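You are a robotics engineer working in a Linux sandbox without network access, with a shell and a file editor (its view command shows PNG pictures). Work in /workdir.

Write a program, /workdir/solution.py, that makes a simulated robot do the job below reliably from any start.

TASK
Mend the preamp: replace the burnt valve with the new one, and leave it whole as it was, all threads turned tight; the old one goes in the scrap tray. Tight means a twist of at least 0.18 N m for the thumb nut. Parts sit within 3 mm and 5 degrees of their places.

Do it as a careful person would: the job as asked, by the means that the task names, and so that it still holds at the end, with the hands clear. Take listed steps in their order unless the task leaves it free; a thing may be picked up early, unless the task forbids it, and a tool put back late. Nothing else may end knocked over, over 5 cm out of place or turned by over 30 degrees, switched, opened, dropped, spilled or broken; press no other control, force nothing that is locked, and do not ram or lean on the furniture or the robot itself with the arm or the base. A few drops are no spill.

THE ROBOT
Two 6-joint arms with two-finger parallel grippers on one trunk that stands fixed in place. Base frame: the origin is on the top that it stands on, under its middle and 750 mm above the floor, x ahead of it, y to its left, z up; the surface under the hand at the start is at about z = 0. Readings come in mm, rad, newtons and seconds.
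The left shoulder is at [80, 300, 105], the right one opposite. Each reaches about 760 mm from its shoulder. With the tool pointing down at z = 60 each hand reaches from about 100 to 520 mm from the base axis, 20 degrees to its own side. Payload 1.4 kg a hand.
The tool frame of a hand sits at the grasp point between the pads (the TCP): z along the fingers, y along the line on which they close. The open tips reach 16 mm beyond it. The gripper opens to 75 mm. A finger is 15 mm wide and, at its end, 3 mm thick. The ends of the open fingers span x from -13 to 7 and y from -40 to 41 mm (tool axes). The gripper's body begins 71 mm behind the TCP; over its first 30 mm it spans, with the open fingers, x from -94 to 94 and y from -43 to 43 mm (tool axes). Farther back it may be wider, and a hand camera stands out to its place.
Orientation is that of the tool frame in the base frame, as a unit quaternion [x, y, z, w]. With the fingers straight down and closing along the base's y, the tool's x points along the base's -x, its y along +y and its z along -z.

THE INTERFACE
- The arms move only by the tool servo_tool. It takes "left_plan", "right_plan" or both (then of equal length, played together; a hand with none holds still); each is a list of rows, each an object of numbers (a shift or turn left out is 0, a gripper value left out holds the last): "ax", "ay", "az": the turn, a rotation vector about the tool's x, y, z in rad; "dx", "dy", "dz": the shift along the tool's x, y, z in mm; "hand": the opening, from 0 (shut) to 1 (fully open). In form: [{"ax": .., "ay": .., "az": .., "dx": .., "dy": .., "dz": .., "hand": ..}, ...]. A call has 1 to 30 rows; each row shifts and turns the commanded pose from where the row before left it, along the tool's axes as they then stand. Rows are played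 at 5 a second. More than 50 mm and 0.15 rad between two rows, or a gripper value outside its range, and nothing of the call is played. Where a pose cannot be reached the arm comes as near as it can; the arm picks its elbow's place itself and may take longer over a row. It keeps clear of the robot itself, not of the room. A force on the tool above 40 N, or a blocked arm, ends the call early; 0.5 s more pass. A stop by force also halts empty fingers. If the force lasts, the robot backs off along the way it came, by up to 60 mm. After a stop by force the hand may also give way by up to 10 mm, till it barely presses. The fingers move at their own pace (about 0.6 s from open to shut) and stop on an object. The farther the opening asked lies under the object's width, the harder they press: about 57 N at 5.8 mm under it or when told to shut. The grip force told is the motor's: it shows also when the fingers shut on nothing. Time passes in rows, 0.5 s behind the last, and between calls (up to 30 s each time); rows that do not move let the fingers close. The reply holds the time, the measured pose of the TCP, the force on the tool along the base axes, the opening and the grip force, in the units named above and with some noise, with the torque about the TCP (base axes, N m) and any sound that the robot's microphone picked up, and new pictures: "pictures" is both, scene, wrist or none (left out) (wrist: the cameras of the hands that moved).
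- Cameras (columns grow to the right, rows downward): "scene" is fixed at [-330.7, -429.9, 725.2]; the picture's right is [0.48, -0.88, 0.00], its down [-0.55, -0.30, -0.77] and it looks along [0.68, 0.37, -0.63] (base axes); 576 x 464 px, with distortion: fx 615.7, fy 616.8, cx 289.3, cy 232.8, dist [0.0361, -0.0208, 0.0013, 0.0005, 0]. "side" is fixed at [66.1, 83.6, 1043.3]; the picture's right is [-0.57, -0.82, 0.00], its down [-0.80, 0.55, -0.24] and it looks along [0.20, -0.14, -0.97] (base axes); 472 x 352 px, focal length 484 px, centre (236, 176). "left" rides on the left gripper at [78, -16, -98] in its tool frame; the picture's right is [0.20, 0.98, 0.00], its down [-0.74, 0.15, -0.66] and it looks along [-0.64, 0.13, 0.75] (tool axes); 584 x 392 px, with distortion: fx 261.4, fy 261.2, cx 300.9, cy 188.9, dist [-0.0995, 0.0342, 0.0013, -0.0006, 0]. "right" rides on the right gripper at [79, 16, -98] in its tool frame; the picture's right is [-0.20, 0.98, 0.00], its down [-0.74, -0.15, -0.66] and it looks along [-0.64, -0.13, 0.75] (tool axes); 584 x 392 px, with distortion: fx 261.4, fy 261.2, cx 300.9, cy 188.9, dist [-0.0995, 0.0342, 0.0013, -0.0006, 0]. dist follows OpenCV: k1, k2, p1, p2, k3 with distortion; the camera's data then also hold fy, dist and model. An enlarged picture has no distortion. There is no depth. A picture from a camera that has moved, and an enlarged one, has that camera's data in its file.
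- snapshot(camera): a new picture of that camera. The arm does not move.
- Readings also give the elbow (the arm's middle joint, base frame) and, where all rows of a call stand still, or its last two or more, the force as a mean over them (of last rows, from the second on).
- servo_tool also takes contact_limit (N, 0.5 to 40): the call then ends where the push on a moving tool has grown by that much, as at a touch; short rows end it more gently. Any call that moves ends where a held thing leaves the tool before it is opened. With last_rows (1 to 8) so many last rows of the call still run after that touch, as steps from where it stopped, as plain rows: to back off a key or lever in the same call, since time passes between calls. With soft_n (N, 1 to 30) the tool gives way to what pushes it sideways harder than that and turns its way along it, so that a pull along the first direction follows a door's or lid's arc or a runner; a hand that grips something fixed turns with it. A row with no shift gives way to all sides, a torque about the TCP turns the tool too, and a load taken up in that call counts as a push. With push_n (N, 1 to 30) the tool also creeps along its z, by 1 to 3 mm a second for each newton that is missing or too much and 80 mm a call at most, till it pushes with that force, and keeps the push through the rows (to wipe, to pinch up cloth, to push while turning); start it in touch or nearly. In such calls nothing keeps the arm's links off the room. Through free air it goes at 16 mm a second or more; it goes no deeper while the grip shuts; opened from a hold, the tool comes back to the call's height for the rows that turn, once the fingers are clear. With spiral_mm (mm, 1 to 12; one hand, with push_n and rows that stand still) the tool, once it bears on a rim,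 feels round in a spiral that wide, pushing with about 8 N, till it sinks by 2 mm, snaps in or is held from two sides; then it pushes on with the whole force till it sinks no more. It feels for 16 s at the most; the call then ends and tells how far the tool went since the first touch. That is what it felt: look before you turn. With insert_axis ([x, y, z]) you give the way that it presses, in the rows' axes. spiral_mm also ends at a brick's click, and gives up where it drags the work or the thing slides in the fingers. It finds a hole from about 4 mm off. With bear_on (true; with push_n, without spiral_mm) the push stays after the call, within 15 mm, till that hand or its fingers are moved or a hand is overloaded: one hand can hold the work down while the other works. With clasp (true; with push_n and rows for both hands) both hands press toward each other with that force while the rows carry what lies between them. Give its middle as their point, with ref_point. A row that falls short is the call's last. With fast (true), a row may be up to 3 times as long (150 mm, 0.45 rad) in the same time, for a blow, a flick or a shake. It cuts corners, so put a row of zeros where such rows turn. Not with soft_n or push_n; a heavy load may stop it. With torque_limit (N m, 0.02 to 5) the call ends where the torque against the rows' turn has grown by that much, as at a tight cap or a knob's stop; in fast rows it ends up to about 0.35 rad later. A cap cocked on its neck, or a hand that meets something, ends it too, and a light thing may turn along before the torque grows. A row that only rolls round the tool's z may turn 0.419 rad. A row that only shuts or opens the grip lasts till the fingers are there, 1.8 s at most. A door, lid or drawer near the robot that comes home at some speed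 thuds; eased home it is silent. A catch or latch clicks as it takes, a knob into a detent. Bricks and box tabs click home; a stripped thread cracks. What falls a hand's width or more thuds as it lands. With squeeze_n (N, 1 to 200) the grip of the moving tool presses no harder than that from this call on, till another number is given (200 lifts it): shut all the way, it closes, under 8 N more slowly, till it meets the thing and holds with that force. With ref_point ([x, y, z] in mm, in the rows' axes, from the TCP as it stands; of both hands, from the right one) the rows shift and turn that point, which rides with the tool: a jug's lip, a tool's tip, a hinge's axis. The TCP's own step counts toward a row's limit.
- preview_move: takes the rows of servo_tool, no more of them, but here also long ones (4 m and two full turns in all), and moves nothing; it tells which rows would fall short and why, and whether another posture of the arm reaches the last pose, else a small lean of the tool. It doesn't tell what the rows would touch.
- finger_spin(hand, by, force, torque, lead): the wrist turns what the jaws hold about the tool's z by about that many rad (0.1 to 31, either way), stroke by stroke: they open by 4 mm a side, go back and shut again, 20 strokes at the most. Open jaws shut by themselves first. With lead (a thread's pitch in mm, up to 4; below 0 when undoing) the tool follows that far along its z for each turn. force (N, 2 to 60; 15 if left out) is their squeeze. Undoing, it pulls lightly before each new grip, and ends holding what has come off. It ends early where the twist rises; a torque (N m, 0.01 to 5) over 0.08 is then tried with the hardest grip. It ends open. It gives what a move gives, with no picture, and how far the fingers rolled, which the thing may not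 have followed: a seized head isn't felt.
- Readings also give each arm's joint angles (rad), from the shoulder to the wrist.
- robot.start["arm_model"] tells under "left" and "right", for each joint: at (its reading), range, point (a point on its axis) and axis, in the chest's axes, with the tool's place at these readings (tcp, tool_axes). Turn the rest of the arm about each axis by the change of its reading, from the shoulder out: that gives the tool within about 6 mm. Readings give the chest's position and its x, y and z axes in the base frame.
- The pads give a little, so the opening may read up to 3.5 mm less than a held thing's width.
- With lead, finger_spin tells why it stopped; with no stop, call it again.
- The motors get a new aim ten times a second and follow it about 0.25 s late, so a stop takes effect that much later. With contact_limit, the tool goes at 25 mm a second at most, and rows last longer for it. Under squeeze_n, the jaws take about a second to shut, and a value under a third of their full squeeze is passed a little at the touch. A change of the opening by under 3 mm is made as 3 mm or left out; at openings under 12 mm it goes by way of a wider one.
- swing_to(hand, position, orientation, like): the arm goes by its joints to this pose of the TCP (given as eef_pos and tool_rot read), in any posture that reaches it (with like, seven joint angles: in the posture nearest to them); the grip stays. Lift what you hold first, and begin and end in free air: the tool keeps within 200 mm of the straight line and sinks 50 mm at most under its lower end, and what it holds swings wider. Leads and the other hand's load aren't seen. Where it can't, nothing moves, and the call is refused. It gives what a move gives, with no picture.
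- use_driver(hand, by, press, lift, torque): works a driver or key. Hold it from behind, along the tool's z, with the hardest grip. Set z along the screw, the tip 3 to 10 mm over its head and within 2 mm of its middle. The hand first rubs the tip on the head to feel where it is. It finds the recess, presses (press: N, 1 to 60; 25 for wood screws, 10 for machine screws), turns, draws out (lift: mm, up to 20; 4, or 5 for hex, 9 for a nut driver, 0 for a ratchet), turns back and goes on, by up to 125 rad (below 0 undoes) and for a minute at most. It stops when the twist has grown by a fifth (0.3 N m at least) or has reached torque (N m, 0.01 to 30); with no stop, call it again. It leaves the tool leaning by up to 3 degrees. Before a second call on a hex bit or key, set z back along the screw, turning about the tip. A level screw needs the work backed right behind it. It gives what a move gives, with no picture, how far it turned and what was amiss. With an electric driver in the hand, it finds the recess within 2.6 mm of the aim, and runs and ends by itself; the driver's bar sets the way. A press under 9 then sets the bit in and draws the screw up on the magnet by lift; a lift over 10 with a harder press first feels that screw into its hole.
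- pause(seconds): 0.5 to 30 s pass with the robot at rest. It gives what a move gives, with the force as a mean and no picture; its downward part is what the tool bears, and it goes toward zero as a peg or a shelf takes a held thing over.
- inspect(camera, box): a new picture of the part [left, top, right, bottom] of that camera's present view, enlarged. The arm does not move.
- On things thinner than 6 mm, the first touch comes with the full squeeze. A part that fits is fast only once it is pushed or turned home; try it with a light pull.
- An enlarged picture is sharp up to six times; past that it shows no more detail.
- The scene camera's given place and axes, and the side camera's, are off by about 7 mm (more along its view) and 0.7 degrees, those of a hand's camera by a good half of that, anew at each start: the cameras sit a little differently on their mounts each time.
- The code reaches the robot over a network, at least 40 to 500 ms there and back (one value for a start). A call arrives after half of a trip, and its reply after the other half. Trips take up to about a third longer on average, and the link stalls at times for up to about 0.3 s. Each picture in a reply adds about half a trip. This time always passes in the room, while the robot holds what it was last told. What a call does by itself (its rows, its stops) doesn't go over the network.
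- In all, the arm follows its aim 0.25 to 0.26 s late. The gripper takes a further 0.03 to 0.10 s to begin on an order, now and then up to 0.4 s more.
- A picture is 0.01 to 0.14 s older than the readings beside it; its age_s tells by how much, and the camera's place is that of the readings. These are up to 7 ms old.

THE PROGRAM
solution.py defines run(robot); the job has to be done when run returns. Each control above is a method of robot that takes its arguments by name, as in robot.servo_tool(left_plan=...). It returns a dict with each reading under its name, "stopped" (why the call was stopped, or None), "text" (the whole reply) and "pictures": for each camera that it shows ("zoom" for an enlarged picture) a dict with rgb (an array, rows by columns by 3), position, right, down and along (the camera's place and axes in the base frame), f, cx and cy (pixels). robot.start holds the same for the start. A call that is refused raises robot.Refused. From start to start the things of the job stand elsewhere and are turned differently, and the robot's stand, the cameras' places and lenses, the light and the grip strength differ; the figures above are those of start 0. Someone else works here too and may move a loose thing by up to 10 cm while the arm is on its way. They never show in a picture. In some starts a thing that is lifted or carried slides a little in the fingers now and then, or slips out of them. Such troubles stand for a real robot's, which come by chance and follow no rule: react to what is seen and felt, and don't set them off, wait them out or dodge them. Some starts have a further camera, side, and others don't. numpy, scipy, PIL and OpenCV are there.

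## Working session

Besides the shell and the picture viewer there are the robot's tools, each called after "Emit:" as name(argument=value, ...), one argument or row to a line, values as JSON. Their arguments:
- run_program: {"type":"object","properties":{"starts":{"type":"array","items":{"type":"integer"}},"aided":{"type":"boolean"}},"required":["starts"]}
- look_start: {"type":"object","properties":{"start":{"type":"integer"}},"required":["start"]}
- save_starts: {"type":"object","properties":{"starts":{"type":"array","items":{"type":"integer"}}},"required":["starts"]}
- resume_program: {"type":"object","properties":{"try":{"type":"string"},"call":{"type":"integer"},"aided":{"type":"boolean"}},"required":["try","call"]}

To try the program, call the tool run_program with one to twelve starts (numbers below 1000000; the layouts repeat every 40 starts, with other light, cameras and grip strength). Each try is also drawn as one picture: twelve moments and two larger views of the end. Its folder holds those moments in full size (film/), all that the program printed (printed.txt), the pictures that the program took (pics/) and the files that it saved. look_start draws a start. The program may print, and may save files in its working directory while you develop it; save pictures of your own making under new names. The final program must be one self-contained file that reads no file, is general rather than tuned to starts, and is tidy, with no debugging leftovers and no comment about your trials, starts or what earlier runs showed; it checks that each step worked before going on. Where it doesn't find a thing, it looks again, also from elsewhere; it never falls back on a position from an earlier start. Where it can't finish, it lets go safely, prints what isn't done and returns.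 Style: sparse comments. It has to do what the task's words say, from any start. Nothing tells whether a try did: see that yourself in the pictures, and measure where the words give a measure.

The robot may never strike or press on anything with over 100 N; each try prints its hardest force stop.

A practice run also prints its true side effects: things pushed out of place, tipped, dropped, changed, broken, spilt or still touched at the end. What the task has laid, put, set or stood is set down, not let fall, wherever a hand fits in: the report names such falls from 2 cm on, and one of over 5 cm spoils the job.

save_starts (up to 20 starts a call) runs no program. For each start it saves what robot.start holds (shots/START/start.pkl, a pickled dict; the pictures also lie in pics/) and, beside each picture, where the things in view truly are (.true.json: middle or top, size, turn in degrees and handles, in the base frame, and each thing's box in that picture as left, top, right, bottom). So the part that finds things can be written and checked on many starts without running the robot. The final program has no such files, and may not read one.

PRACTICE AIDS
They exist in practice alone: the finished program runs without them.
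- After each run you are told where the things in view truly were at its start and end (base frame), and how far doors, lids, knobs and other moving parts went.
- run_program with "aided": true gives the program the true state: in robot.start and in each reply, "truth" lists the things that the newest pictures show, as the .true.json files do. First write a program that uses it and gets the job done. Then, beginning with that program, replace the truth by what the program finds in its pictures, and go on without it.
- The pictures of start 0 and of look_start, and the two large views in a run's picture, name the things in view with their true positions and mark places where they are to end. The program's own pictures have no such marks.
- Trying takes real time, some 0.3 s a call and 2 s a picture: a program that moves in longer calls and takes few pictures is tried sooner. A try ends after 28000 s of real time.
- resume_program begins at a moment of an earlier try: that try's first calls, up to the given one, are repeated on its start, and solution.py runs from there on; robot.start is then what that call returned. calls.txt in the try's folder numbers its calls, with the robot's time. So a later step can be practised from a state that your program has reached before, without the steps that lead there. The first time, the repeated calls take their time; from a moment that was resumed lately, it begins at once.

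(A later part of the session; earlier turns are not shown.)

```bash
cd /workdir && cat src/j1.py
```

```text
# ---------------------------------------------------------------- the things

def bulk(x, y, r, z0, z1):
    """A cylinder that is in the way but shows no dependable edges."""
    return Cylinder(x, y, r, z0, z1, ANY, False, False, False)


STUDS = np.array([[21.0, 0, 114], [-101.0, 0, 114]])
SOCKETS = np.array([[-14.0, 0, 51.5], [-66.0, 0, 51.5]])
CAGE_AT = np.array([-40.0, 0, 36])
STUD_TIP = 14.0
THREAD = 6.2
PITCH = 1.0
SPIGOT = 13.5
NUT_GRIP = 19.0
TIGHT = 0.32
PREAMP = [Box((-130, -75, 3), (130, 75, 36), LIGHT, 2.7, brim=True),
          Box((62.4, -4.7, 30), (120, 59.9, 87.8), DARK, 6, foot=False),
          Cylinder(91, -42.2, 12, 36, 76.5, ANY, foot=False, sides=False)]
PREAMP += [bulk(x, y, 3, 36, z + STUD_TIP) for x, y, z in STUDS] + [bulk(x, y, 17, 36, 51) for x, y, _ in SOCKETS]
CAGE = [Box((-74.9, -27.8, 0), (74.9, 27.8, 78), DARK, creases=True)]
NUT = [Cylinder(0, 0, 13.0, 5.1, 15.1, BRASS), bulk(0, 0, 7, 0, 5)]
NUT_CLOSE = [Cylinder(0, 0, 12.9, 5.1, 15.1, ANY), Cylinder(0, 0, 7.5, 0, 5.1, ANY, top=False),
             Cylinder(0, 0, 3.05, 0, 15.1, DARK, sides=False)]
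VALVE = [Cylinder(0, 0, 15.7, 0.7, 18.5, DARK, top=False), bulk(0, 0, 13.9, 18.5, 44.5),
         Cylinder(0, 0, 13.96, 44.6, 53, ANY, top=False, sides=False), bulk(0, 0, 9, -SPIGOT, 58)]
VALVE_CLOSE = [Cylinder(0, 0, 15.7, 0.7, 21.3, DARK), Cylinder(0, 0, 13.9, 21.3, 44.6, ANY, top=False, foot=False),
               Cylinder(0, 0, 13.96, 44.6, 45, ANY, top=False, sides=False), Dome(44, 14, ANY)]
HOLDER = [Box((-35, -35, 0), (35, 35, 20), WOOD, 1.7)]
TRAY = [Box((-60, -75, 0), (60, 75, 30), RED, 2.5)]
ROBOT = [bulk(0, 0, 50, 0, 600), bulk(60, 300, 68, 0, 200), bulk(60, -300, 68, 0, 200)]
TABLE = [Box((-900, -900, -40), (900, 900, 0), ANY)]
LEVELS = (0, 36, 114)
STEEPEST = rad(41)


def up(T, by):
    return pose(Z * by) @ T


def upright(T):
    return pose(T[:3, 3], Z * yaw_of(T))


class Thing:
    """A thing that is loose (on is None), sits on another one or is held by an arm."""

    def __init__(self, name, solids, on=None, at=None, turns=()):
        self.name, self.solids, self.on, self.at, self.turns = name, solids, on, at, turns
        self.points = np.vstack([solid.points() for solid in solids])
        self.lost, self.let_go_at = False, None

    T = property(lambda self: self.at if self.on is None else self.on.T @ self.at)
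    placed = property(lambda self: self.at is not None and (not isinstance(self.on, Thing) or self.on.placed))
    heights = property(lambda self: apply(self.T, self.points)[:, 2])

    def put(self, on, T):
        if isinstance(self.on, Arm):
            self.let_go_at = T
        self.on, self.at = on, T if on is None else inv(on.T) @ T

    def grounded(self, T):
        return up(T, -apply(T, self.points)[:, 2].min())


class Part(Thing):
    """A thing that the hands carry. It is parked near its berth, as nearly as may be at its resting tilt."""
    width, opening, squeeze, berth, resting, waist = 55, OPEN, 40, (170, 40), 0, 0 * Z

    def setting(self):
        """The pose of the hand that sets the held part down on the origin."""
        askew = np.arctan2(-self.at[0, 2], -self.at[2, 2])
        lean = np.clip(askew - np.copysign(rad(self.resting), askew), -STEEPEST, STEEPEST)
        T = hand_pose((0, 0, 0), 0, lean) @ self.at
        T[:3, 3] = 0
        return self.grounded((upright(T) if lean == askew else T) @ pose(-self.waist)) @ inv(self.at)

    def over(self, hand, gap):
        return up(hand, self.heights.max() + TIP + gap - hand[2, 3])


class Round(Part):
    """A small round part that can come to lie at any of its tilts. The fingers hold it by its waist."""

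    stands = property(lambda self: self.T[2, 2] > 0.9)

    def rests(self, step):
        """The ways it lies on a level top, with its waist over the origin."""
        return [self.grounded(pose(turn=Z * rad(yaw)) @ pose(turn=Y * rad(tilt)) @ pose(-self.waist))
                for tilt in self.tilts for yaw in range(0, 360, step if tilt % 180 else 360)]

    def pivot(self, T):
        """The level frame at its waist, in its own frame, when it lies like T."""
        return inv(T) @ pose(apply(T, self.waist))

    def holds(self, arm, leans):
        """The grasps for it as it lies, with the hand leaning by these angles."""
        waist, axis = apply(self.T, self.waist), self.T[:3, 2]
        if abs(axis[2]) > 0.9:
            yaws = arm.bearing(waist) + rad(sorted(range(-135, 136, 15), key=lambda a: abs(a + 45)))
        else:
            yaws = np.arctan2(axis[1], axis[0]) + np.array([0, np.pi])
        hands = [hand_pose(waist, yaw, rad(lean)) @ pose(-7 * Z) for yaw in yaws for lean in leans]
        return [inv(self.T) @ up(T, max(0, self.heights.min() - apply(T, arm.points(0))[:, 2].min())) for T in hands]

    def coloured(self, pic, T):
        """Whether enough of its brass or brown band is red rather than blue."""
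        r, z = self.band
        P = np.vstack([Cylinder(0, 0, r, z - k, z + k, ANY).points() for k in (1, 2.5)])
        red, _, blue = pic.sample(pic.project(apply(T, P))).T + 5
        return np.percentile((red - blue) / (red + blue), 70) > self.warmth


class Nut(Round):
    width, opening, squeeze, berth, resting, waist = 25.4, 44, 200, (130, -110), 0, 10 * Z
    tilts, details, zoom, spacing, least, plenty = (0, 37, 90, 180), NUT_CLOSE, 3, 30, 0.62, 50
    band, warmth = (12.7, 10), 0.35


class Valve(Round):
    width, opening, squeeze, berth, resting, waist = 27.6, 46, 35, (260, 60), 94, 33 * Z
    tilts, details, zoom, spacing, least, plenty = (0, 94), VALVE_CLOSE, 2, 15, 0.52, 85
    band, warmth = (15.5, 10), 0.06


def stripe(pic, T):
    """The turn that brings a valve's -y to its white stripe, or None where no stripe shows."""
    eye = inv(T)[:3, 3]
    a = np.arctan2(eye[1], eye[0]) + rad(np.arange(-82, 83))
    wall = np.array([np.column_stack([16.1 * np.cos(a), 16.1 * np.sin(a), 0 * a + z]) for z in (5, 8, 11, 14)])
    white = np.sqrt(pic.sample(pic.project(apply(T, wall))).min(-1)).min(0)
    band = np.convolve(white, np.ones(11) / 11, 'same')
    flank = np.convolve(white, np.ones(3) / 3, 'same')
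    k = np.arange(12, len(a) - 12)
    score = band[k] - np.maximum(flank[k - 11], flank[k + 11])
    best = k[score.argmax()]
    near = slice(best - 10, best + 11)
    weight = np.clip(white[near] - band[best] + 0.6 * score.max(), 1e-6, 0.4 * abs(score.max()) + 1e-6)
    log('stripe', '%.1f' % score.max(), 'off axis', best - 82, '%.1f' % np.degrees(wrap(weight @ a[near] / weight.sum() + np.pi / 2)))  #D
    return pose(turn=Z * (weight @ a[near] / weight.sum() + np.pi / 2)) if score.max() > 2 else None


# ---------------------------------------------------------------- the job

class Job:
    def __init__(self, robot):
        readings = dict(robot.start)
        self.right, self.left = Arm(robot, 'right', readings), Arm(robot, 'left', readings)
        self.preamp = Thing('preamp', PREAMP, turns=range(-45, 46, 5))
        self.holder = Thing('valve holder', HOLDER, turns=range(-39, 45, 13))
        self.tray = Thing('scrap tray', TRAY, turns=range(-91, 90, 7))
        self.cage = Part('cage', CAGE, self.preamp, pose(CAGE_AT), range(-84, 85, 7))
        self.nuts = [Nut('thumb nut', NUT, self.preamp, pose(p)) for p in STUDS]
        self.valves = [Valve('valve', VALVE, self.preamp, pose(p)) for p in SOCKETS]
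        self.new = Valve('new valve', VALVE, self.holder, pose(Z * 20))
        self.things = [self.preamp, self.holder, self.tray, self.cage, self.new] + self.nuts + self.valves
        self.burnt, self.snapped, self.busy = None, False, self.left
        self.troubles, self.failed, self.dice = 0, [], np.random.default_rng(0)

    def ranked(self, costs, spread):
        """Choices from the cheapest on; after a trouble they are shuffled a little, so as not to repeat it."""
        return np.argsort(costs + spread * self.troubles * self.dice.random(len(costs)))

    # ------------------------------------------------------------ seeing

    def others(self, *skip, frame=np.eye(4)):
        return [Placed(solid, inv(frame) @ t.T) for t in self.things if t.placed and t not in skip
                for solid in t.solids]

    def twins(self, thing):
        return [t for t in self.things if t is not thing and t.solids is thing.solids]

    def outline(self, thing, without=(), screened=True):
        """The outline of a thing with what sits on it, less what other things hide."""
        riders = [t for t in self.load(thing) if t not in without]
        solids = thing.solids + [Placed(solid, t.at) for t in riders for solid in t.solids]
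        screens = self.others(thing, self.tray, *riders, *self.load(self.busy), frame=thing.T)
        return shape(solids, screens if screened else ())

    def accept(self, arm, thing, found):
        if found.share < 0.72 or found.count < 25 or (arm.camera @ found.T)[2, 2] < np.cos(rad(8)):
            return False
        if not isinstance(thing, Part) and found.count > 60:
            arm.calibrate(thing.name, found.T)
        thing.put(None, arm.level(found.T))
        return True

    def accept_round(self, arm, thing, found, T):
        """Take over the place and bearing of a fit that began at T."""
        seen, pivot = arm.camera @ found.T, thing.pivot(T)
        apart = min(norm(apply(seen - twin.T, thing.waist)) for twin in self.twins(thing))
        if found.share < thing.least or found.count < 25 or apart < 20:
            return False
        thing.put(None, upright(seen @ pivot) @ inv(pivot))
        return True

    def scan(self, arm, pic, outline, near, turns, tiles):
        """The best fit of an outline among the upright poses round that one, on its level."""
        poses = [pose(near[:3, 3], Z * (yaw_of(near) + rad(a))) for a in turns]
        differ = lambda T, U: norm((T - U)[:3, 3]) > 15 or abs(wrap(yaw_of(T) - yaw_of(U))) > 0.2
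        deg = (2, 2, 4) if arm.sightings else 4
        fits = [fit(pic, outline, inv(arm.camera) @ T, 12, deg, reaches=(14, 10, 8, 6, 4, 3, 2, 2))
                for T in distinct(search(pic, arm.camera, outline, poses, tiles), 6, differ)]
        log('scan', ['%.2f/%d' % (f.share, f.count) for f in fits])  #D
        best = max(fits, key=lambda f: f.count * f.share)
        return best if best.share > 0.85 else match(pic, outline, best.T, 12, deg)

    def see(self, arm, thing, reach=12, without=()):
        """Measure a thing near where it is believed to stand; returns the picture unless that shows it gone."""
        pic = arm.masked(arm.picture(), self.load(arm))
        T0, outline = inv(arm.camera) @ thing.T, self.outline(thing, without)
        if len(in_picture(pic, outline(inv(T0)[:3, 3]), T0)[0]) < 27:
            log('see', thing.name, 'hidden', pic.index)  #D
            return pic
        if isinstance(thing, Round):
            swing = 0.1 if abs(thing.T[2, 2]) > 0.9 else 10
            found = match(pic, outline, T0, (15, 15, 3), (1, 1, swing), reach, thing.pivot(thing.T))
            good = thing.coloured(pic, found.T) and self.accept_round(arm, thing, found, thing.T)
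        else:
            found = match(pic, outline, T0, 10, 4, reach, pose(inv(T0)[:3, 3]))
            good = self.accept(arm, thing, found)
            if not good:
                log('poor', '%.2f' % found.share, found.count)  #D
                found = self.scan(arm, pic, outline, thing.T, [a for a in thing.turns if abs(a) < 8], 1)
                good = found.count > 45 and self.accept(arm, thing, found)
        note(pic, thing.name, found.T, outline)  #D
        log('see', thing.name, arm.side, pic.index, '%.2f' % found.share, found.count, thing.T[:3, 3], '%.2f' % np.degrees(yaw_of(thing.T)), 'tool in it', (inv(thing.T) @ arm.tool)[:3, 3], 'off', np.degrees(arm.offset))  #D
        return pic if good else None

    def look(self, arm, thing, reach=12, without=()):
        pic = self.see(arm, thing, reach, without)
        if not pic:
            thing.lost = True
            raise Trouble(f'the {thing.name} is not where it was')
        return pic

    def seek(self, arm, thing, near):
        """Search the present view for a large thing on the table, round this pose."""
        pic = arm.masked(arm.picture(), self.load(arm))
        outline = self.outline(thing, screened=False)
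        found = self.scan(arm, pic, outline, near, thing.turns, 3)
        good = self.accept(arm, thing, found)
        note(pic, thing.name, found.T, outline)  #D
        log('seek', thing.name, arm.side, pic.index, '%.2f' % found.share, found.count, good and thing.T[:3, 3], good and np.degrees(yaw_of(thing.T)), 'off', np.degrees(arm.offset))  #D
        return good

    def borne(self, thing):
        """A test whether a pose leaves a round part resting on the table or on something."""
        solids = self.others(thing, self.tray, *self.load(self.busy)) + TABLE
        return lambda T: abs(clearance(apply(T, thing.points), solids)) < 8

    def identify(self, arm, thing, p):
        """Look closely along the line of sight to p for a round part, in every way that it can lie."""
        pic = arm.masked(self.close_up(arm, p, thing.zoom), self.twins(thing))
        camera, borne = arm.camera, self.borne(thing)
        eye, fits = camera[:3, 3], [(Fit(inv(camera) @ pose(p), 0.0, 0), pose(p))]
        for T in (up(rest, level) for rest in thing.rests(thing.spacing) for level in LEVELS):
            sight = (p - eye) * (apply(T, thing.waist) - eye)[2] / (p - eye)[2]
            T = pose((eye + sight) * (1, 1, 0)) @ T
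            outline = shape(thing.details, self.others(thing, self.tray, frame=T))
            T = search(pic, camera, outline, [T], 1, 3.0)[0]
            if borne(T):
                found = fit(pic, outline, inv(camera) @ T, 15, (4, 4, 10), thing.pivot(T), (10, 8, 6, 4, 3, 2, 2))
                if found.count > max(40, thing.plenty * found.share) and thing.coloured(pic, found.T):
                    fits.append((found, T))
        found, T = max(fits, key=lambda f: f[0].count * f[0].share)
        note(pic, thing.name, found.T, shape(thing.details))  #D
        log('identify', thing.name, pic.index, '%.2f' % found.share, found.count, apply(camera @ found.T, thing.waist), 'tilt %.0f' % np.degrees(np.arccos(np.clip(T[2, 2], -1, 1))), 'next', max(['%.2f/%d' % (f.share, f.count) for f, U in fits if U[:3, 2] @ T[:3, 2] < 0.7] + ['']))  #D
        return found, T

    def seek_round(self, arm, thing, near):
        """Search the present view for a round part, and go closer to one that shows poorly."""
        pic = arm.masked(self.see(arm, self.preamp, 24) or arm.picture(), self.twins(thing))
        ray, borne = lambda T: unit(apply(T, thing.waist) - arm.camera[:3, 3]), self.borne(thing)
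        poses = [pose((*near[:2, 3], level)) @ T for T in thing.rests(2 * thing.spacing) for level in LEVELS]
        poses = filter(borne, search(pic, arm.camera, shape(thing.solids), poses, 5, 4.0))
        fits = [(Fit(None, 0.0, 0), None)]
        for T in distinct(poses, 5, lambda T, U: norm(ray(T) - ray(U)) > 0.1):
< truncated lines 281-750 >
...in_hand(arm, cage)
            self.see(arm, self.preamp)
            arm.move(self.preamp.T @ above @ inv(cage.at), step=8, point=cage.at[:3, 3])
            self.in_hand(arm, cage)

    def remove_cage(self):
        if self.cage.on is self.preamp:
            self.lift_cage()
        if self.cage.on is self.right:
            self.park(self.right, self.cage)

    def lower_cage(self):
        arm, cage = self.right, self.cage
        self.find(arm, self.preamp)
        self.travel(arm, self.over_preamp(106))
        self.in_hand(arm, cage)
        arm.settle(self.over_preamp(102), 2, point=cage.at[:3, 3])
        for z in (80, 58):
            arm.move(self.over_preamp(z), step=4, free=False, point=cage.at[:3, 3])
            if (inv(self.over_preamp(z)) @ arm.tool)[2, 3] < -6:
                raise Trouble('the cage does not go down over the valves')
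        self.see(arm, self.preamp)
        self.in_hand(arm, cage)
        self.insert(arm, cage, self.preamp, pose(CAGE_AT + Z * 15.5), rad(1.5))

    def seat_cage(self, vigour):
        """The studs have shoulders: work the cage to and fro until its holes are down over them."""
        arm, cage = self.right, self.cage
        arm.move(self.over_preamp(0), step=2.5, free=False)
        self.see(arm, self.preamp)
        for r in vigour * np.array([2.0, 4.0]):
            ring = [pose(CAGE_AT + (r * np.cos(a), r * np.sin(a), -2), Z * rad(0.6) * r * np.sin(3 * a))
                    for a in np.arange(18) * 0.35]
            arm.move(*[self.preamp.T @ T @ inv(cage.at) for T in ring], self.over_preamp(-2), free=False)
            log('cage at', (inv(self.preamp.T) @ cage.T)[:3, 3])  #D
        self.release(arm, cage, self.preamp, OPEN)
        self.measure(arm, self.look(arm, self.preamp, without=[cage]), cage, 3, 3)
        ends = apply(cage.at, (STUDS - CAGE_AT) * X)[:, 2] - CAGE_AT[2]
        log('cage ends', ends)  #D
        return ends.max() < 1.5

    def refit_cage(self):
        arm, cage = self.right, self.cage
        for vigour in (1, 1.5, 0.7, 2):
            if cage.on is self.preamp and norm(cage.at[:3, 3] - CAGE_AT) < 8:
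                self.take_cage()
            else:
                if cage.on is not arm:
                    self.lift_cage()
                self.lower_cage()
            if self.seat_cage(vigour):
                cage.at = pose(np.r_[cage.at[:2, 3], CAGE_AT[2]], Z * yaw_of(cage.at))
                return
        raise Trouble('the cage does not sit down on the chassis')

    # ------------------------------------------------------------ the valves

    def find_burnt(self):
        """A burnt valve's cap has turned white all over; a good one's is a dark mirror."""
        arm = self.right
        disc = np.array([(x, y, 53) for x in range(-6, 7, 2) for y in range(-6, 7, 2)])
        for p, yaw, lean in (((-40, -40, 150), 90, 0), ((-30, -75, 120), 100, 25)):
            self.travel(arm, self.preamp.T @ hand_pose(p, rad(yaw), rad(lean)), OPEN)
            self.look(arm, self.preamp, 24)
            pic = self.close_up(arm, apply(self.preamp.T, SOCKETS.mean(0) + Z * 40))
            caps = [np.percentile(pic.sample(pic.project(apply(inv(arm.camera) @ valve.T, disc))).mean(-1), 25)
                    for valve in self.valves]
            log('caps', caps)  #D
            if max(caps) > 1.6 * min(caps):
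                self.burnt = int(np.argmax(caps))
                return
        raise Trouble('neither valve looks burnt')

    def pull(self, old):
        arm = self.right
        grasps = [hand_pose((0, 0, 44), rad(yaw), rad(lean)) for lean in (15, 25) for yaw in (180, 165, 150, 135, 90)]
        self.take(arm, old, self.choose(arm, old, grasps, [up(old.T, 60)]))
        hand = arm.tool
        for pull in range(6, 43, 6):
            arm.move(up(hand, pull), step=2, free=False)
            if arm.tool[2, 3] - hand[2, 3] > SPIGOT:
                break
        arm.move(up(hand, 50), step=5)
        self.in_hand(arm, old)

    def lay_in_tray(self, old):
        """Stand the valve's foot on the tray's floor, aslant, and let it swing down between the pads."""
        arm, tray = self.right, self.tray

        def floor():
            bearing = arm.bearing(tray.T[:3, 3])
            return pose(tray.T[:3, 3] + 4 * Z, Z * (bearing + wrap(yaw_of(tray.T) - bearing, np.pi / 2)))

        self.travel(arm, floor() @ hand_pose((0, 0, 110), 0, rad(-10)))
        self.look(arm, tray, 30)
        self.in_hand(arm, old)
        if abs(old.at[2, 2]) < 0.5:
            return self.set_down(arm, old, floor())
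        foot = apply(old.at, -SPIGOT * Z)
        slant, length = rad(35), norm(foot)
        lean = np.arctan2(foot[0], foot[2]) - slant
        way = [floor() @ hand_pose((length * np.sin(a) - 36, 0, length * np.cos(a) + 2 + 13 * s), 0, lean * (1 - s))
               for s, a in zip(np.linspace(0, 1, 8), np.linspace(slant, np.pi / 2, 8))]
        arm.move(up(way[0], 50), up(way[0], 15), step=10)
        arm.grip(0, 10)
        arm.move(up(way[0], -2), step=2.5, free=False)
        arm.move(*way, step=4, free=False)
        hand = arm.tool
        old.put(None, floor() @ old.grounded(pose(turn=Y * rad(94)) @ pose((0, 0, -SPIGOT - 9))))
        arm.grip(50)
        arm.move(up(hand, 80), step=10)

    def in_tray(self, old):
        return old.on is None and TRAY[0].gap(apply(inv(self.tray.T) @ old.T, old.waist)) < 0

    def scrap_old(self):
        if self.burnt is None:
            self.find_burnt()
        arm, old = self.right, self.valves[self.burnt]
        if old.on is self.preamp:
            self.pull(old)
        elif old.on is None and not self.in_tray(old):
            self.fetch(arm, old, lambda: self.choose(arm, old, old.holds(arm, [0])))
        if old.on is arm:
            self.lay_in_tray(old)
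            if not (self.see(arm, old, 30) or self.hunt(arm, old)):
                print('The burnt valve was laid in the tray, but it is not to be seen there.')
        if not self.in_tray(old):
            raise Trouble('the burnt valve is not in the tray')

    def stand_in_holder(self, arm):
        """Put the held new valve back in its holder; returns False if the hand holds it too far askew for that."""
        new, holder = self.new, self.holder
        obstacles, points = self.others(new) + ROBOT + TABLE, arm.points(new.opening)
        hand = lambda at, z: holder.T @ up(at, z) @ inv(new.at)

        def cost(at):
            outward = hand(at, 0)[:2, 2] @ unit((holder.T[:3, 3] - arm.pivots[0])[:2])
            room = clearance(apply(hand(at, 0), points), obstacles)
            return arm.shortfall(hand(at, 0)) + arm.shortfall(hand(at, 45)) + max(0, 12 - room) - outward

        at = min((pose(Z * 20, Z * rad(a)) for a in range(0, 360, 15)), key=cost)
        log('holder', cost(at), np.degrees(np.arccos(-new.at[2, 2])))  #D
        if cost(at) > 3:
            return False
        self.travel(arm, pose((hand(at, 0) @ arm.mount)[:3, 1] * (60, 60, 0)) @ hand(at, 45))
        self.look(arm, holder, 30)
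        self.travel(arm, hand(at, 30))
        self.insert(arm, new, holder, up(at, SPIGOT), rad(4))
        arm.move(hand(at, -2), step=2, free=False)
        self.release(arm, new, holder, new.opening)
        new.at = at
        return True

    def socket_grasp(self):
        """A grasp on the new valve with which the hand can offer it to the socket, the right way round."""
        seat = self.preamp.T @ pose(SOCKETS[self.burnt])
        grasps = [hand_pose((0, 0, 45), rad(yaw), rad(lean))
                  for lean in (30, 35, 25, 40) for yaw in (35, 45, 25, 15, 60)]
        return self.choose(self.left, self.new, grasps, [seat, up(seat, 50)])

    def keyed_grasp(self):
        """Look round the new valve, if it stands, for its stripe, and choose the grasp by that."""
        arm, new = self.left, self.new
        for yaw in (0, -50, 50, -100) if new.stands else ():
            view = pose(new.T[:3, 3], Z * rad(yaw)) @ hand_pose((-50, 0, 100), 0, rad(15))
            if arm.shortfall(view) > 5 or clearance(apply(view, arm.points(OPEN)), self.others() + ROBOT) < 10:
                continue
            self.travel(arm, view, OPEN)
            self.look(arm, new.on or new, 30)
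            pic = self.close_up(arm, apply(new.T, 20 * Z))
            self.measure(arm, pic, new, (1.5, 1.5, 0.5), (1, 1, 0.1))
            spin = stripe(pic, inv(arm.camera) @ new.T)
            if spin is not None:
                new.at = new.at @ spin
                return self.socket_grasp()
        return None

    def over_socket(self, z):
        return self.preamp.T @ pose(SOCKETS[self.burnt] + Z * z) @ inv(self.new.at)

    def offer(self):
        """Bring the held valve to its socket and get its spigot in."""
        arm, new = self.left, self.new
        self.in_hand(arm, new)
        self.find(arm, self.preamp)
        homeward = unit((arm.pivots[0] - self.over_socket(0)[:3, 3]) * (1, 1, 0))
        self.travel(arm, pose(70 * homeward) @ self.over_socket(100))
        self.see(arm, self.preamp, 24)
        self.travel(arm, self.over_socket(40))
        self.look(arm, self.preamp, 20)
        self.in_hand(arm, new)
        arm.move(self.over_socket(40), point=new.at[:3, 3])
        self.insert(arm, new, self.preamp, pose(SOCKETS[self.burnt] + Z * (SPIGOT - 1)), rad(4))

    def push_home(self):
        """Push the valve into its socket and let go of it; returns whether it was heard to snap in."""
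        arm, snapped = self.left, False
        arm.move(self.over_socket(0), step=2, free=False)
        for force in (25, 28, 31):
            if not snapped:
                self.see(arm, self.preamp)
                sound = arm.press(self.over_socket(0), force)['text']
                snapped = 'snap' in sound or 'click' in sound
        log('push', snapped)  #D
        self.release(arm, self.new, self.preamp, 40)
        return snapped

    def plug_in(self):
        arm, new, seat = self.left, self.new, SOCKETS[self.burnt]
        if not self.snapped:
            if new.on is self.preamp:
                self.take(arm, new, self.socket_grasp())
                arm.move(up(arm.tool, 6), step=2, free=False)
            else:
                if new.on is not arm:
                    self.fetch(arm, new, self.keyed_grasp)
                self.offer()
            self.snapped = self.push_home()
        self.look(arm, self.preamp, without=[new])
        seen = self.measure(arm, self.close_up(arm, apply(new.T, 20 * Z)), new, (0.5, 0.5, 5), (2, 2, 0.1)) > 0.6
        if seen and new.at[2, 3] > seat[2] + 6:
            new.put(None, new.T)
            new.lost, self.snapped = True, False
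            raise Trouble('the new valve does not sit in its socket')
        new.at = pose(seat + 2 * Z * (not self.snapped))
        if not (self.snapped or seen and self.troubles > 3):
            raise Trouble('the new valve does not snap in')

    # ------------------------------------------------------------ the whole

    def survey(self):
        right, left = self.right, self.left
        for arm in (right, left):
            found = arm.find_camera()
            arm.move(up(arm.tool, 160 - arm.tool[2, 3]), hand_pose(np.array([260, -300, 165]) * arm.mirror, 0))
            if not (found or arm.find_camera()):
                raise Trouble(f'the {arm.side} camera does not show the fingers')
        left.move(hand_pose((215, 205, 160), rad(-10)))
        right.move(hand_pose((200, -200, 168), rad(20)))
        for arm, thing, p in ((right, self.preamp, (270, -160, 0)), (right, self.tray, (290, -380, 0)),
                              (left, self.holder, (290, 190, 0))):
            thing.at = pose(p, Z * rad(-90))
            if not self.seek(arm, thing, thing.T):
                self.find(arm, thing)
        self.travel(left, pose(self.holder.T[:3, 3]) @ hand_pose((-30, 80, 150), rad(-45), rad(15)))
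        self.see(left, self.holder, 30)

    def back_off(self, arm):
        """Go straight up, clear of everything; first away from the robot's body if that has stopped the arm."""
        arm.move(pose(np.array([25, 0, 15]) * (arm.hemmed and not arm.holds)) @ arm.tool, free=False)
        if not arm.holds:
            arm.grip(max(44, min(OPEN, arm.width + 18)))
        lowest = apply(arm.tool, self.body(arm, arm.width))[:, 2].min()
        arm.move(up(arm.tool, np.clip(140 - lowest, 10, 140)), step=8, free=False)
        arm.aim = arm.q

    def recover(self):
        """Get clear and find whatever has slipped out of the fingers or is not where it was."""
        arm = self.busy
        for thing in () if arm.holds else self.load(arm):
            log('SLIP', thing.name, thing.T[:3, 3])  #D
            thing.put(None, thing.grounded(thing.T))
            thing.lost = True
        self.back_off(arm)
        tru(arm, camera=arm.side)  #D
        for thing in self.things:
            if thing.lost:
                self.find(arm, thing)

    def attempt(self, step, *details):
        """Do a step; after a trouble, get clear, look again and go on from where things stand."""
        for self.troubles in range(7):
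            try:
                if self.troubles:
                    self.recover()
                return step(*details)
            except (Trouble, np.linalg.LinAlgError) as trouble:
                log('TROUBLE', repr(trouble))  #D
                why = str(trouble)
        raise Stuck(why)

    def let_go(self):
        """Set down what is held and take the hand away, as far as that can be done."""
        arm = self.busy
        with suppress(Trouble):
            self.back_off(arm)
        with suppress(Trouble):
            for thing in self.load(arm) if arm.holds else ():
                self.set_down(arm, thing, self.spot(arm, thing))
        with suppress(Trouble):
            self.withdraw(arm)


def run(robot):
    job = Job(robot)
    steps = [('finding the preamp, the new valve and the tray', job.survey),
             ('taking off the first nut', job.remove_nut, 0),
             ('taking off the second nut', job.remove_nut, 1),
             ('lifting off the cage', job.remove_cage),
             ('putting the burnt valve in the tray', job.scrap_old),
             ('plugging in the new valve', job.plug_in),
             ('putting the cage back', job.refit_cage),
             ('tightening the second nut', job.refit_nut, 1),
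             ('tightening the first nut', job.refit_nut, 0),
             ('taking the hands away', job.withdraw, job.right)]
    for k, (_, *step) in enumerate(steps):
        checkpoint(job, ('start', 'nut0', 'nut1', 'cage', 'open', 'laid', 'plugged', 'caged', 'tight1', 'tight0')[k])  #D
        try:
            job.attempt(*step)
        except Stuck as why:
            print(f'Stopped, because {why}. Not done: ' + '; '.join(what for what, *_ in steps[k:-1]) + '.')
            job.let_go()
            return
    print('The preamp is mended.')
```

```bash
cd /workdir && sed -n 278,520p src/j1.py
```

```text
        poses = filter(borne, search(pic, arm.camera, shape(thing.solids), poses, 5, 4.0))
        fits = [(Fit(None, 0.0, 0), None)]
        for T in distinct(poses, 5, lambda T, U: norm(ray(T) - ray(U)) > 0.1):
            if fits[-1][0].share < 0.8:
                fits.append(self.identify(arm, thing, apply(T, thing.waist)))
        found, T = max(fits, key=lambda f: f[0].share)
        if found.share < 0.42:
            return False
        if found.share < 0.8:
            seen = arm.camera @ found.T
            self.travel(arm, self.vantage(arm, thing, apply(seen, thing.points), 0.92))
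            found, T = self.identify(arm, thing, apply(seen, thing.waist))
        return self.accept_round(arm, thing, found, T)

    def seek_cage(self, arm, cage, near):
        """Search the present view for the cage, on the table or fallen back on to the preamp."""
        pic, outline = arm.masked(arm.picture()), shape(CAGE)
        found = max((self.scan(arm, pic, outline, up(near, z), cage.turns, 3) for z in (0, 45, 100)),
                    key=lambda f: f.count * f.share)
        T = arm.camera @ found.T
        note(pic, cage.name, found.T, outline)  #D
        log('seek cage', pic.index, '%.2f' % found.share, found.count, T[:3, 3], np.degrees(turn_of(T)))  #D
        if found.share < 0.8 or found.count < 60 or T[2, 3] < -10:
            return False
        if apply(T, cage.points)[:, 2].max() < 93:
            return self.accept(arm, cage, found)
        cage.put(self.preamp, T)
        pic = self.see(arm, self.preamp, 24, [cage])
        return bool(pic) and self.measure(arm, pic, cage, 8, 6) > 0.7

    def vantage(self, arm, thing, cloud, steep=0.75):
        """A pose of the hand, high over everything, from which its camera has a good view of these points."""
        blind, body = arm.masked(arm.lens, self.load(arm)), self.body(arm, arm.width)
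        height = max(165, 140 + body[:, 2].max())
        views = np.array([hand_pose((x, y, height), arm.bearing((x, y, 0)) + rad(yaw), rad(lean))
                          for x in range(110, 391, 35) for y in np.arange(-420, 100, 40) * arm.mirror[1]
                          for yaw in range(-60, 61, 20) for lean in (5, 20)])
        cameras = views @ arm.mount
        eyes, clouds = np.broadcast_arrays(cameras[:, None, :3, 3], cloud)
        P = (clouds - eyes) @ cameras[:, :3, :3]
        shown = blind.shows(blind.project(P), 15) & (P[..., 2] > 50)
        if isinstance(thing, Round):
            shown &= ~blocked(clouds, eyes, self.others(thing, self.tray, *self.load(arm)))
        merits = (shown * np.minimum(unit(eyes - clouds)[..., 2], steep)).mean(1)
        merits -= [norm((view - arm.tool)[:3, 3]) / 1200 + norm(turn_of(inv(view) @ arm.tool)) / 25 for view in views]
        for k in self.ranked(-merits, 0.03):
            if clearance(apply(views[k], body), ROBOT) > 30 and arm.shortfall(views[k]) < 2:
                log('vantage', views[k][:3, 3], np.degrees(yaw_of(views[k] @ pose(turn=Y * np.pi))), merits[k])  #D
                return views[k]
        raise Trouble('there is no place to look from')

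    def hunt(self, arm, thing):
        """Look for a thing from above, from one place after another; returns whether it is found."""
        seek, cloud = self.seek_cage if thing is self.cage else self.seek, thing.points
        last = upright(thing.T if thing.let_go_at is None else thing.let_go_at)
        if isinstance(thing, Round):
            seek, cloud = self.seek_round, np.mgrid[-45:46:15, -45:46:15, 10:47:36].reshape(3, -1).T
        for x, y in ((0, 0), (-80, 0), (0, 80), (80, 0), (0, -80), (-110, 110), (110, 110), (110, -110), (-110, -110)):
            near = pose((x, y, -last[2, 3])) @ last
            self.travel(arm, self.vantage(arm, thing, apply(near, cloud)))
            if seek(arm, thing, near):
                thing.lost = False
                return True
        return False

    def fallen_back(self, arm, valve):
        """Whether a valve has dropped into the holder or into the free socket."""
        was = valve.T
        for base, at in ((self.holder, pose(Z * 20)), (self.preamp, pose(SOCKETS[self.burnt] + 2 * Z))):
            valve.put(base, base.T @ at)
            if norm((valve.T - was)[:2, 3]) < 45 and self.see(arm, base, 24, [valve]):
                pic = self.close_up(arm, apply(valve.T, 20 * Z))
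                if self.measure(arm, pic, valve, (0.5, 0.5, 2), (1, 1, 0.1)) > 0.6:
                    valve.at, valve.lost = at, False
                    return True
        valve.put(None, was)
        return False

    def find(self, arm, thing):
        if not (isinstance(thing, Valve) and self.fallen_back(arm, thing) or self.hunt(arm, thing)):
            raise Stuck(f'the {thing.name} cannot be found')

    def measure(self, arm, pic, thing, mm, deg):
        """Measure how a thing sits on the one below it, which this picture has just placed."""
        found = match(pic, self.outline(thing), inv(arm.camera) @ thing.T, mm, deg)
        share = found.share * (found.count > 15)
        if share > 0.55:
            thing.put(thing.on, arm.camera @ found.T)
        note(pic, thing.name, found.T, self.outline(thing))  #D
        log('measure', thing.name, pic.index, '%.2f' % found.share, found.count, thing.at[:3, 3], np.degrees(turn_of(thing.at)))  #D
        return share

    def close_up(self, arm, P, zoom=2):
        return arm.masked(arm.picture(arm.box(apply(inv(arm.camera), P), zoom)))

    def in_hand(self, arm, thing):
        """Measure how a held thing sits between the fingers; it may have slid."""
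        middle = apply(thing.T, thing.points.mean(0))
        pic = arm.masked(arm.picture()) if thing is self.cage else self.close_up(arm, middle)
        valves = self.others(thing, self.preamp, self.holder, self.tray, self.cage, frame=arm.tool)
        outline = shape([Placed(solid, thing.at) for solid in thing.solids], valves)
        found = match(pic, outline, inv(arm.mount), (1.5, 1, 1.5), (1.5, 2, 1.5), 10)
        reach = 10  #D
        if found.share < 0.75:
            slid = match(pic, outline, inv(arm.mount), (6, 1, 6), (1.5, 10, 1.5), 64)
            found = slid if slid.share > max(0.66, found.share + 0.15) else found
            reach = 64 if found is slid else 11  #D
        if found.share > 0.5:
            thing.at = arm.mount @ found.T @ thing.at
        note(pic, thing.name, found.T, outline)  #D
        log('in hand', thing.name, pic.index, reach, '%.2f' % found.share, found.count, inv(thing.at)[:3, 3], 'axis', np.degrees(thing.at[:2, 2]))  #D

    # ------------------------------------------------------------ moving

    def load(self, bearer):
        return [t for t in self.things if t.on is bearer]

    def body(self, arm, opening):
        return np.vstack([arm.points(opening)] + [apply(t.at, t.points) for t in self.load(arm)])

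    def travel(self, arm, goal, opening=None):
        """Go to a pose, as low over the things between as is safe, once the other arm is out of the way."""
        if arm is not self.busy:
            self.withdraw(self.busy)
            self.busy = arm
        start, obstacles = arm.tool, self.others(*self.load(arm)) + ROBOT + TABLE
        points = self.body(arm, max(arm.width, opening or 0))
        if clearance(apply(goal, points), obstacles) < -2:
            raise Trouble(f'there is no room for the {arm.side} hand')
        middle = arm.forward((arm.q + arm.solve(goal, arm.zero)) / 2 + arm.offset)
        middle[:3, 3] = (start[:3, 3] + goal[:3, 3]) / 2
        ways = []
        for height in np.arange(min(start[2, 3], goal[2, 3], 214), 215, 10):
            way = [up(T, max(0, height - T[2, 3])) for T in (start, middle, goal)]
            swept = np.array([apply(arm.forward(q + arm.offset), points) for q in arm.route(way, 12, since=way[0])])
            ways.append((clearance(swept, obstacles).min(), way))
            if ways[-1][0] > 14:
                break
        way = max(ways, key=lambda w: w[0])[1]
        gap = max(w[0] for w in ways)  #D
        log('travel', arm.side, goal[:3, 3], 'height %.0f gap %.0f' % (way[1][2, 3], gap))  #D
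        arm.move(*way, goal, opening=opening)

    def withdraw(self, arm):
        home = hand_pose(np.array([270, -345, 160]) * arm.mirror, rad(-12) * arm.mirror[1])
        if norm((home - arm.tool)[:3, 3]) > 20:
            self.travel(arm, home)

    def choose(self, arm, thing, grasps, places=()):
        """The grasp, in the thing's frame, with the best reach and room here and at those places, or None."""
        obstacles, points = self.others(thing), arm.points(thing.opening)

        def cost(T, grasp):
            P = apply(T @ grasp, points)
            P[:, 2] = np.maximum(P[:, 2], apply(T, thing.points)[:, 2].min() + 10)
            return arm.shortfall(T @ grasp) + max(0, 9 - clearance(P, obstacles), 8 - clearance(P, ROBOT) / 2)

        costs = np.array([[cost(T, grasp) for T in (thing.T, *places)] for grasp in grasps])
        hands = thing.T @ np.array(grasps)
        eyes = (hands @ arm.mount)[:, :3, 3]
        unseen = blocked(*np.broadcast_arrays(apply(thing.T, thing.waist), eyes), obstacles) * (thing.on is None)
        askew = np.array(grasps)[:, 2, 2]
        tried = np.array([sum(norm((hand - T) * (30, 30, 30, 1)) < 14 for T in self.failed) for hand in hands])
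        order = np.linspace(0, 1.5, len(grasps))
        best = self.ranked(costs.sum(1) + 3 * unseen + 4 * askew + 4 * tried + order, 0.15)[0]
        log('choose', best, costs[best].round(1))  #D
        return grasps[best] if costs[best].max() < 10 else None

    def take(self, arm, thing, grasp):
        """Come down on a thing from above and shut the fingers on it."""
        base = thing.on or thing
        if grasp is None:
            base.lost = True
            raise Trouble(f'the hand cannot get at the {thing.name}')
        self.failed.append(thing.T @ grasp)
        self.travel(arm, thing.over(thing.T @ grasp, 22), thing.opening)
        self.look(arm, base, 24)
        self.failed[-1] = thing.T @ grasp
        arm.move(thing.over(thing.T @ grasp, 22))
        arm.move(thing.T @ grasp, step=8)
        self.see(arm, base)
        if arm.settle(thing.T @ grasp, 1.2) > 7:
            raise Trouble(f'the hand does not get down to the {thing.name}')
        arm.grip(0, thing.squeeze)
        if abs(arm.width - thing.width) > 4:
            base.lost = True
            raise Trouble(f'the {thing.name} does not come between the fingers')
        arm.holds, self.failed = thing.width, []
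        thing.put(arm, thing.T)
        self.in_hand(arm, thing)

    def release(self, arm, thing, on, opening):
        """Ease the push, open the fingers and go up clear of the thing."""
        hand = arm.tool
        arm.move(hand, free=False)
        thing.put(on, upright(thing.T) if thing.T[2, 2] > 0.9 else thing.T)
        arm.grip(opening)
        arm.move(thing.over(hand, 14), step=8)

    def spot(self, arm, thing):
        """A free place on the table for the held thing, best one where the hand can come for it again."""
        hand = thing.setting()
        axis = (hand @ thing.at)[:3, 2]
        again = hand_pose(hand[:3, 3], 0, -np.sign(axis[0]) * STEEPEST * (axis[2] < 0.9))
        grid = [(x, y, a) for x in range(90, 345, 15) for y in np.arange(-210, 150, 15) * arm.mirror[1]
                for a in range(-90, 91, 30)]
        places = [pose((x, y, 0), Z * (arm.bearing((x, y, 0)) + rad(a))) for x, y, a in grid]
        for hands in ([hand, again], [hand]) if isinstance(thing, Round) else [[hand]]:
            points = np.vstack([apply(T, self.body(arm, thing.opening)[::2]) for T in hands])
            gaps = clearance(np.array([apply(T, points) for T in places]), self.others(thing) + ROBOT)
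            costs = [norm(np.subtract(p, thing.berth)) + 0.3 * abs(a) for *p, a in grid] - 8 * np.minimum(gaps, 32)
            for k in self.ranked(costs, 25):
                if gaps[k] > 8 and all(arm.shortfall(up(places[k] @ T, z)) < 0.5 for T in hands for z in (-15, 45)):
                    log('spot', thing.name, places[k][:2, 3], np.degrees(yaw_of(places[k])), 'gap', gaps[k])  #D
                    return places[k]
        raise Trouble(f'there is no free place for the {thing.name}')

    def set_down(self, arm, thing, place):
        self.travel(arm, up(place @ thing.setting(), 30))
        self.in_hand(arm, thing)
        hand = place @ thing.setting()
        arm.move(up(hand, 8), step=6)
        for depth in (7, 15):
            arm.move(up(hand, -depth), step=2.5, free=False)
            if arm.tool[2, 3] > hand[2, 3] - depth + 3.5:
                break
        self.release(arm, thing, None, thing.opening)

    def park(self, arm, thing):
        """Set the held thing down: the new valve in its holder if it can be, else on the table."""
        if not (thing is self.new and self.stand_in_holder(arm)):
            self.set_down(arm, thing, self.spot(arm, thing))
            self.see(arm, thing)

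    def set_afresh(self, arm, thing):
        """Take a round part as it lies and set it down in the open, nearer to upright if it isn't."""
        helper = self.left if arm is self.right else self.right

        def step():
            if not isinstance(thing.on, Arm):
                taker, grasp = arm, self.choose(arm, thing, thing.holds(arm, (0, 20, -20, 40, -40)))
                if grasp is None:
                    taker, grasp = helper, self.choose(helper, thing, thing.holds(helper, [0]))
```

```bash
cd /workdir && sed -n 520,755p src/j1.py
```

```text
                    taker, grasp = helper, self.choose(helper, thing, thing.holds(helper, [0]))
                self.take(taker, thing, grasp)
                taker.move(up(taker.tool, 30), step=5)
            self.park(thing.on, thing)

        self.attempt(step)
        if thing.on is None:
            self.find(self.busy, thing)
        tru(self.busy, camera=self.busy.side)  #D

    def fetch(self, arm, thing, choice):
        """Lift a round part by the grasp that choice gives; while it gives none, set the part down afresh."""
        for _ in range(6):
            grasp = choice()
            if grasp is not None:
                self.take(arm, thing, grasp)
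                return arm.move(up(arm.tool, SPIGOT + 20), step=4)
            self.set_afresh(arm, thing)
        raise Stuck(f'the {thing.name} cannot be taken the right way')

    def align(self, arm, thing, base, at):
        """Hold a thing at this pose in the frame of another, as the camera sees the two."""
        for _ in range(4):
            self.look(arm, base)
            self.in_hand(arm, thing)
            goal = base.T @ at
            off = inv(goal) @ thing.T
            log('align', off[:3, 3], np.degrees(turn_of(off)))  #D
            if norm(off[:2, 3]) < 0.7 and abs(off[2, 3]) < 2 and norm(turn_of(off)) < rad(1.2):
                break
            arm.move(goal @ inv(thing.at), step=4, point=thing.at[:3, 3])
            arm.settle(goal @ inv(thing.at), 0.6, 3, thing.at[:3, 3])

    def feel_in(self, arm, thing, T, twist):
        """Lower a thing to where it first meets its seat and feel round until it sinks in."""
        drift = np.zeros(3)
        for r in (0, 2, 3.5, 5):
            ring = [(r * np.cos(a), r * np.sin(a), np.sin(2 * a)) for a in np.arange(0, 2 * np.pi, 2 / r)] if r else []
            arm.move(*[T @ pose(np.array([x, y, -6.5]) - drift, Z * twist * s) @ inv(thing.at)
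                       for x, y, s in ring + [(0, 0, 0)]], step=2, free=False, point=thing.at[:3, 3])
            off = (inv(T) @ thing.T)[:3, 3]
            log('feel', r, off)  #D
            if off[2] < -4:
                return True
            drift += np.clip(off, -4, 4) * (0.7, 0.7, 0)
        return False

    def insert(self, arm, thing, base, at, twist):
        """Bring a thing just over this pose in the frame of another, where it meets its seat, and get it started."""
        for _ in range(4):
            arm.move(base.T @ up(at, 5) @ inv(thing.at), step=4, point=thing.at[:3, 3])
            self.align(arm, thing, base, up(at, 5))
            if self.feel_in(arm, thing, base.T @ at, twist):
                return
        self.back_off(arm)
        if base is self.preamp:
            self.park(arm, thing)
        raise Trouble(f'the {thing.name} does not go in')

    # ------------------------------------------------------------ the nuts

    def roll_range(self, k):
        """The widest arc of bearings, up to 200 degrees, over which the hand can stand upright on a stud."""
        p = apply(self.preamp.T, STUDS[k] + Z * (NUT_GRIP + 7))
        yaws = self.right.bearing(p) + rad(np.arange(-110, 111, 10))
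        short = np.array([self.right.shortfall(hand_pose(p, yaw)) for yaw in yaws])
        _, i, j = max((j - i - 1.2 * short[i:j + 1].max() ** 2, i, j)
                      for i in range(len(yaws)) for j in range(i + 6, min(i + 21, len(yaws))))
        log('range', np.degrees(yaws[[i, j]]), short[i:j + 1].max())  #D
        return yaws[i], yaws[j]

    def on_stud(self, k, z, yaw):
        """The hand's pose on a nut that stands z above its seat."""
        return hand_pose(apply(self.preamp.T, STUDS[k] + Z * (z + NUT_GRIP)), yaw)

    def arc(self, k, z, a, b):
        return [self.on_stud(k, z, yaw) for yaw in np.linspace(a, b, int(abs(b - a) / 0.3) + 2)[1:]]

    def nut_height(self, k):
        arm, nut = self.right, self.nuts[k]
        pic = self.see(arm, self.preamp, without=[nut])
        if pic:
            self.measure(arm, pic, nut, (0.5, 0.5, 4), (1, 1, 0.1))
        nut.at = pose(STUDS[k] + Z * (nut.at[2, 3] - STUDS[k][2]))
        return nut.at[2, 3] - STUDS[k][2]

    def straddle(self, k, yaw):
        """Put the open fingers round a nut on its stud; returns the nut's height."""
        arm = self.right
        self.travel(arm, self.on_stud(k, 30, yaw), 44)
        self.look(arm, self.preamp, 24)
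        z = max(0, self.nut_height(k))
        arm.move(self.on_stud(k, 30, yaw), self.on_stud(k, z, yaw), step=6)
        return z

    def unscrew(self, k):
        arm, nut = self.right, self.nuts[k]
        first, last = self.roll_range(k)
        gain = PITCH * (last - first) / (2 * np.pi)
        z = self.straddle(k, first)
        for stroke in range(int(2 * THREAD / gain)):
            if stroke % 4 == 0:
                z = np.clip(self.nut_height(k), max(0, z - 1), z + 1)
                arm.move(self.on_stud(k, z, first))
            start = arm.tool[2, 3] + gain
            z += gain
            nut.at = pose(STUDS[k] + Z * z)
            arm.move(*self.arc(k, z, first, last), self.on_stud(k, z + 6, last), turn=0.4, opening=0,
                     fast=stroke > 0, free=False)
            log('stroke', stroke, '%.1f' % z, 'rise %.1f' % (arm.tool[2, 3] - start), (inv(self.preamp.T) @ arm.tool)[:3, 3])  #D
            if arm.tool[2, 3] - start > 3.2:
                arm.move(self.on_stud(k, z + 11, last), step=3, free=False)
                if arm.tool[2, 3] - start > 7:
                    break
            arm.move(self.on_stud(k, z, last), free=False)
            arm.move(*self.arc(k, z, last, first), turn=0.4, opening=44, fast=True)
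        else:
            raise Trouble('a nut does not come off')
        nut.on, nut.at, arm.holds = arm, inv(hand_pose(Z * NUT_GRIP, 0)), nut.width
        arm.move(self.on_stud(k, STUD_TIP + 14, last), step=5)
        self.in_hand(arm, nut)

    def remove_nut(self, k):
        nut = self.nuts[k]
        if nut.on is self.preamp:
            self.unscrew(k)
        if nut.on is self.right:
            self.park(self.right, nut)
        elif nut.heights.min() > 15:
            self.set_afresh(self.right, nut)

    def start_nut(self, k):
        """Put the held nut on its stud, turn it a stroke and try it with a light pull."""
        arm, nut = self.right, self.nuts[k]
        first, last = self.roll_range(k)
        nut.at = nut.at @ pose(turn=Z * hand_yaw(inv(nut.at)))
        at = lambda z, yaw: pose(STUDS[k] + Z * z, Z * (yaw - yaw_of(self.preamp.T)))
        hand = lambda z, yaw: self.preamp.T @ at(z, yaw) @ inv(nut.at)
        self.travel(arm, hand(STUD_TIP + 18, last))
        self.look(arm, self.preamp, 24)
        self.in_hand(arm, nut)
        arm.move(hand(STUD_TIP + 18, last), point=nut.at[:3, 3])
        self.insert(arm, nut, self.preamp, at(STUD_TIP, last), rad(6))
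        arm.move(hand(THREAD - 3, last), step=2, free=False)
        arm.move(*[hand(THREAD - 3, yaw) for yaw in np.linspace(last, first, 14)], turn=0.15, free=False)
        low = arm.tool[2, 3]
        log('nut at', (inv(self.preamp.T) @ nut.T)[:3, 3])  #D
        arm.move(hand((inv(self.preamp.T) @ nut.T)[2, 3] - STUDS[k][2] + 8, first), step=2, free=False)
        log('pull', arm.tool[2, 3] - low)  #D
        if arm.tool[2, 3] - low > 5:
            raise Trouble('a nut does not take the thread')
        arm.move(hand(THREAD, first), step=3, free=False)
        nut.on, nut.at = self.preamp, pose(STUDS[k] + Z * (THREAD - 0.5))
        arm.grip(44)

    def tighten(self, k, z, yaw):
        """Turn a nut on in small steps; returns whether it bears the twist of a tight one."""
        arm = self.right
        arm.grip(0)
        twists = [0]
        for turn in range(2, 46, 3):
            arm.move(self.on_stud(k, z, yaw - rad(turn)), free=False)
            twists.append(arm.read('ft_torque')[2])
            if min(twists[-2:]) > TIGHT or abs(arm.width - self.nuts[k].width) > 3:
                break
        log('tighten', np.array(twists))  #D
        arm.move(arm.tool, free=False)
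        arm.grip(44)
        return min(twists[-2:]) > TIGHT

    def run_down(self, k):
        arm, nut = self.right, self.nuts[k]
        first, last = self.roll_range(k)
        gain = PITCH * (last - first) / (2 * np.pi)
        z = nut.at[2, 3] - STUDS[k][2]
        if norm((self.on_stud(k, z, first) - arm.tool)[:3, 3]) > 6:
            z = self.straddle(k, last)
        yaw, stiff = hand_yaw(arm.tool), False
        for _ in range(int(3 * THREAD / gain)):
            middle = (first + last) / 2
            arm.move(*self.arc(k, z, middle + wrap(yaw - middle), last), turn=0.4, opening=44, fast=True)
            z = max(0, np.clip(self.nut_height(k), z - 1, z + 1))
            arm.move(self.on_stud(k, z, last))
            if stiff and self.tighten(k, z, last):
                break
            if not stiff:
                nut.at = pose(STUDS[k] + Z * max(0, z - gain))
                reply = arm.move(*self.arc(k, z - gain, last, first), turn=0.4 if z > 1.5 else 0.14, opening=0,
                                 fast=z > 1.5, torque_limit=0.2, free=False)
                arm.move(arm.tool, free=False)
                z = max(0, z - gain)
                log('stroke', '%.1f' % z, (inv(self.preamp.T) @ arm.tool)[:3, 3], reply['cut'])  #D
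            stiff = not stiff and (reply['cut'] or arm.read('ft_torque')[2] > 0.2)
            yaw = hand_yaw(arm.tool)
        else:
            raise Trouble('a nut does not get tight')
        arm.move(up(arm.tool, 32), step=8)
        if self.nut_height(k) > 2:
            raise Trouble('a nut is tight but not down on the cage')

    def nut_grasp(self, nut):
        """The best grasp from straight above on a loose nut, if it stands."""
        p = apply(nut.T, Z * NUT_GRIP)
        hands = [hand_pose(p, self.right.bearing(p) + rad(a)) for a in sorted(range(-90, 91, 15), key=abs)]
        return self.choose(self.right, nut, [inv(nut.T) @ hand for hand in hands]) if nut.stands else None

    def refit_nut(self, k):
        arm, nut = self.right, self.nuts[k]
        if nut.on is None:
            self.fetch(arm, nut, lambda: self.nut_grasp(nut))
        if nut.on is arm:
            self.start_nut(k)
        self.run_down(k)

    # ------------------------------------------------------------ the cage

    def take_cage(self):
        arm, cage, seat = self.right, self.cage, self.preamp.T @ pose(CAGE_AT)
        grasps = [hand_pose((0, 0, 46), yaw, rad(lean)) for lean in (6, 9, 12, 15, 18) for yaw in (np.pi, 0)]
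        self.take(arm, cage, self.choose(arm, cage, grasps, [seat, up(seat, 100)]))

    def over_preamp(self, z):
        return self.preamp.T @ pose(CAGE_AT + Z * z) @ inv(self.cage.at)

    def lift_cage(self):
        arm, cage = self.right, self.cage
        perched, above = cage.on is self.preamp, upright(up(cage.at, CAGE_AT[2] + 102 - cage.at[2, 3]))
        self.take_cage()
        arm.move(up(arm.tool, 18), step=3, free=False)
        if perched:
            self.in_hand(arm, cage)
            self.see(arm, self.preamp)
            arm.move(self.preamp.T @ above @ inv(cage.at), step=8, point=cage.at[:3, 3])
            self.in_hand(arm, cage)

    def remove_cage(self):
```

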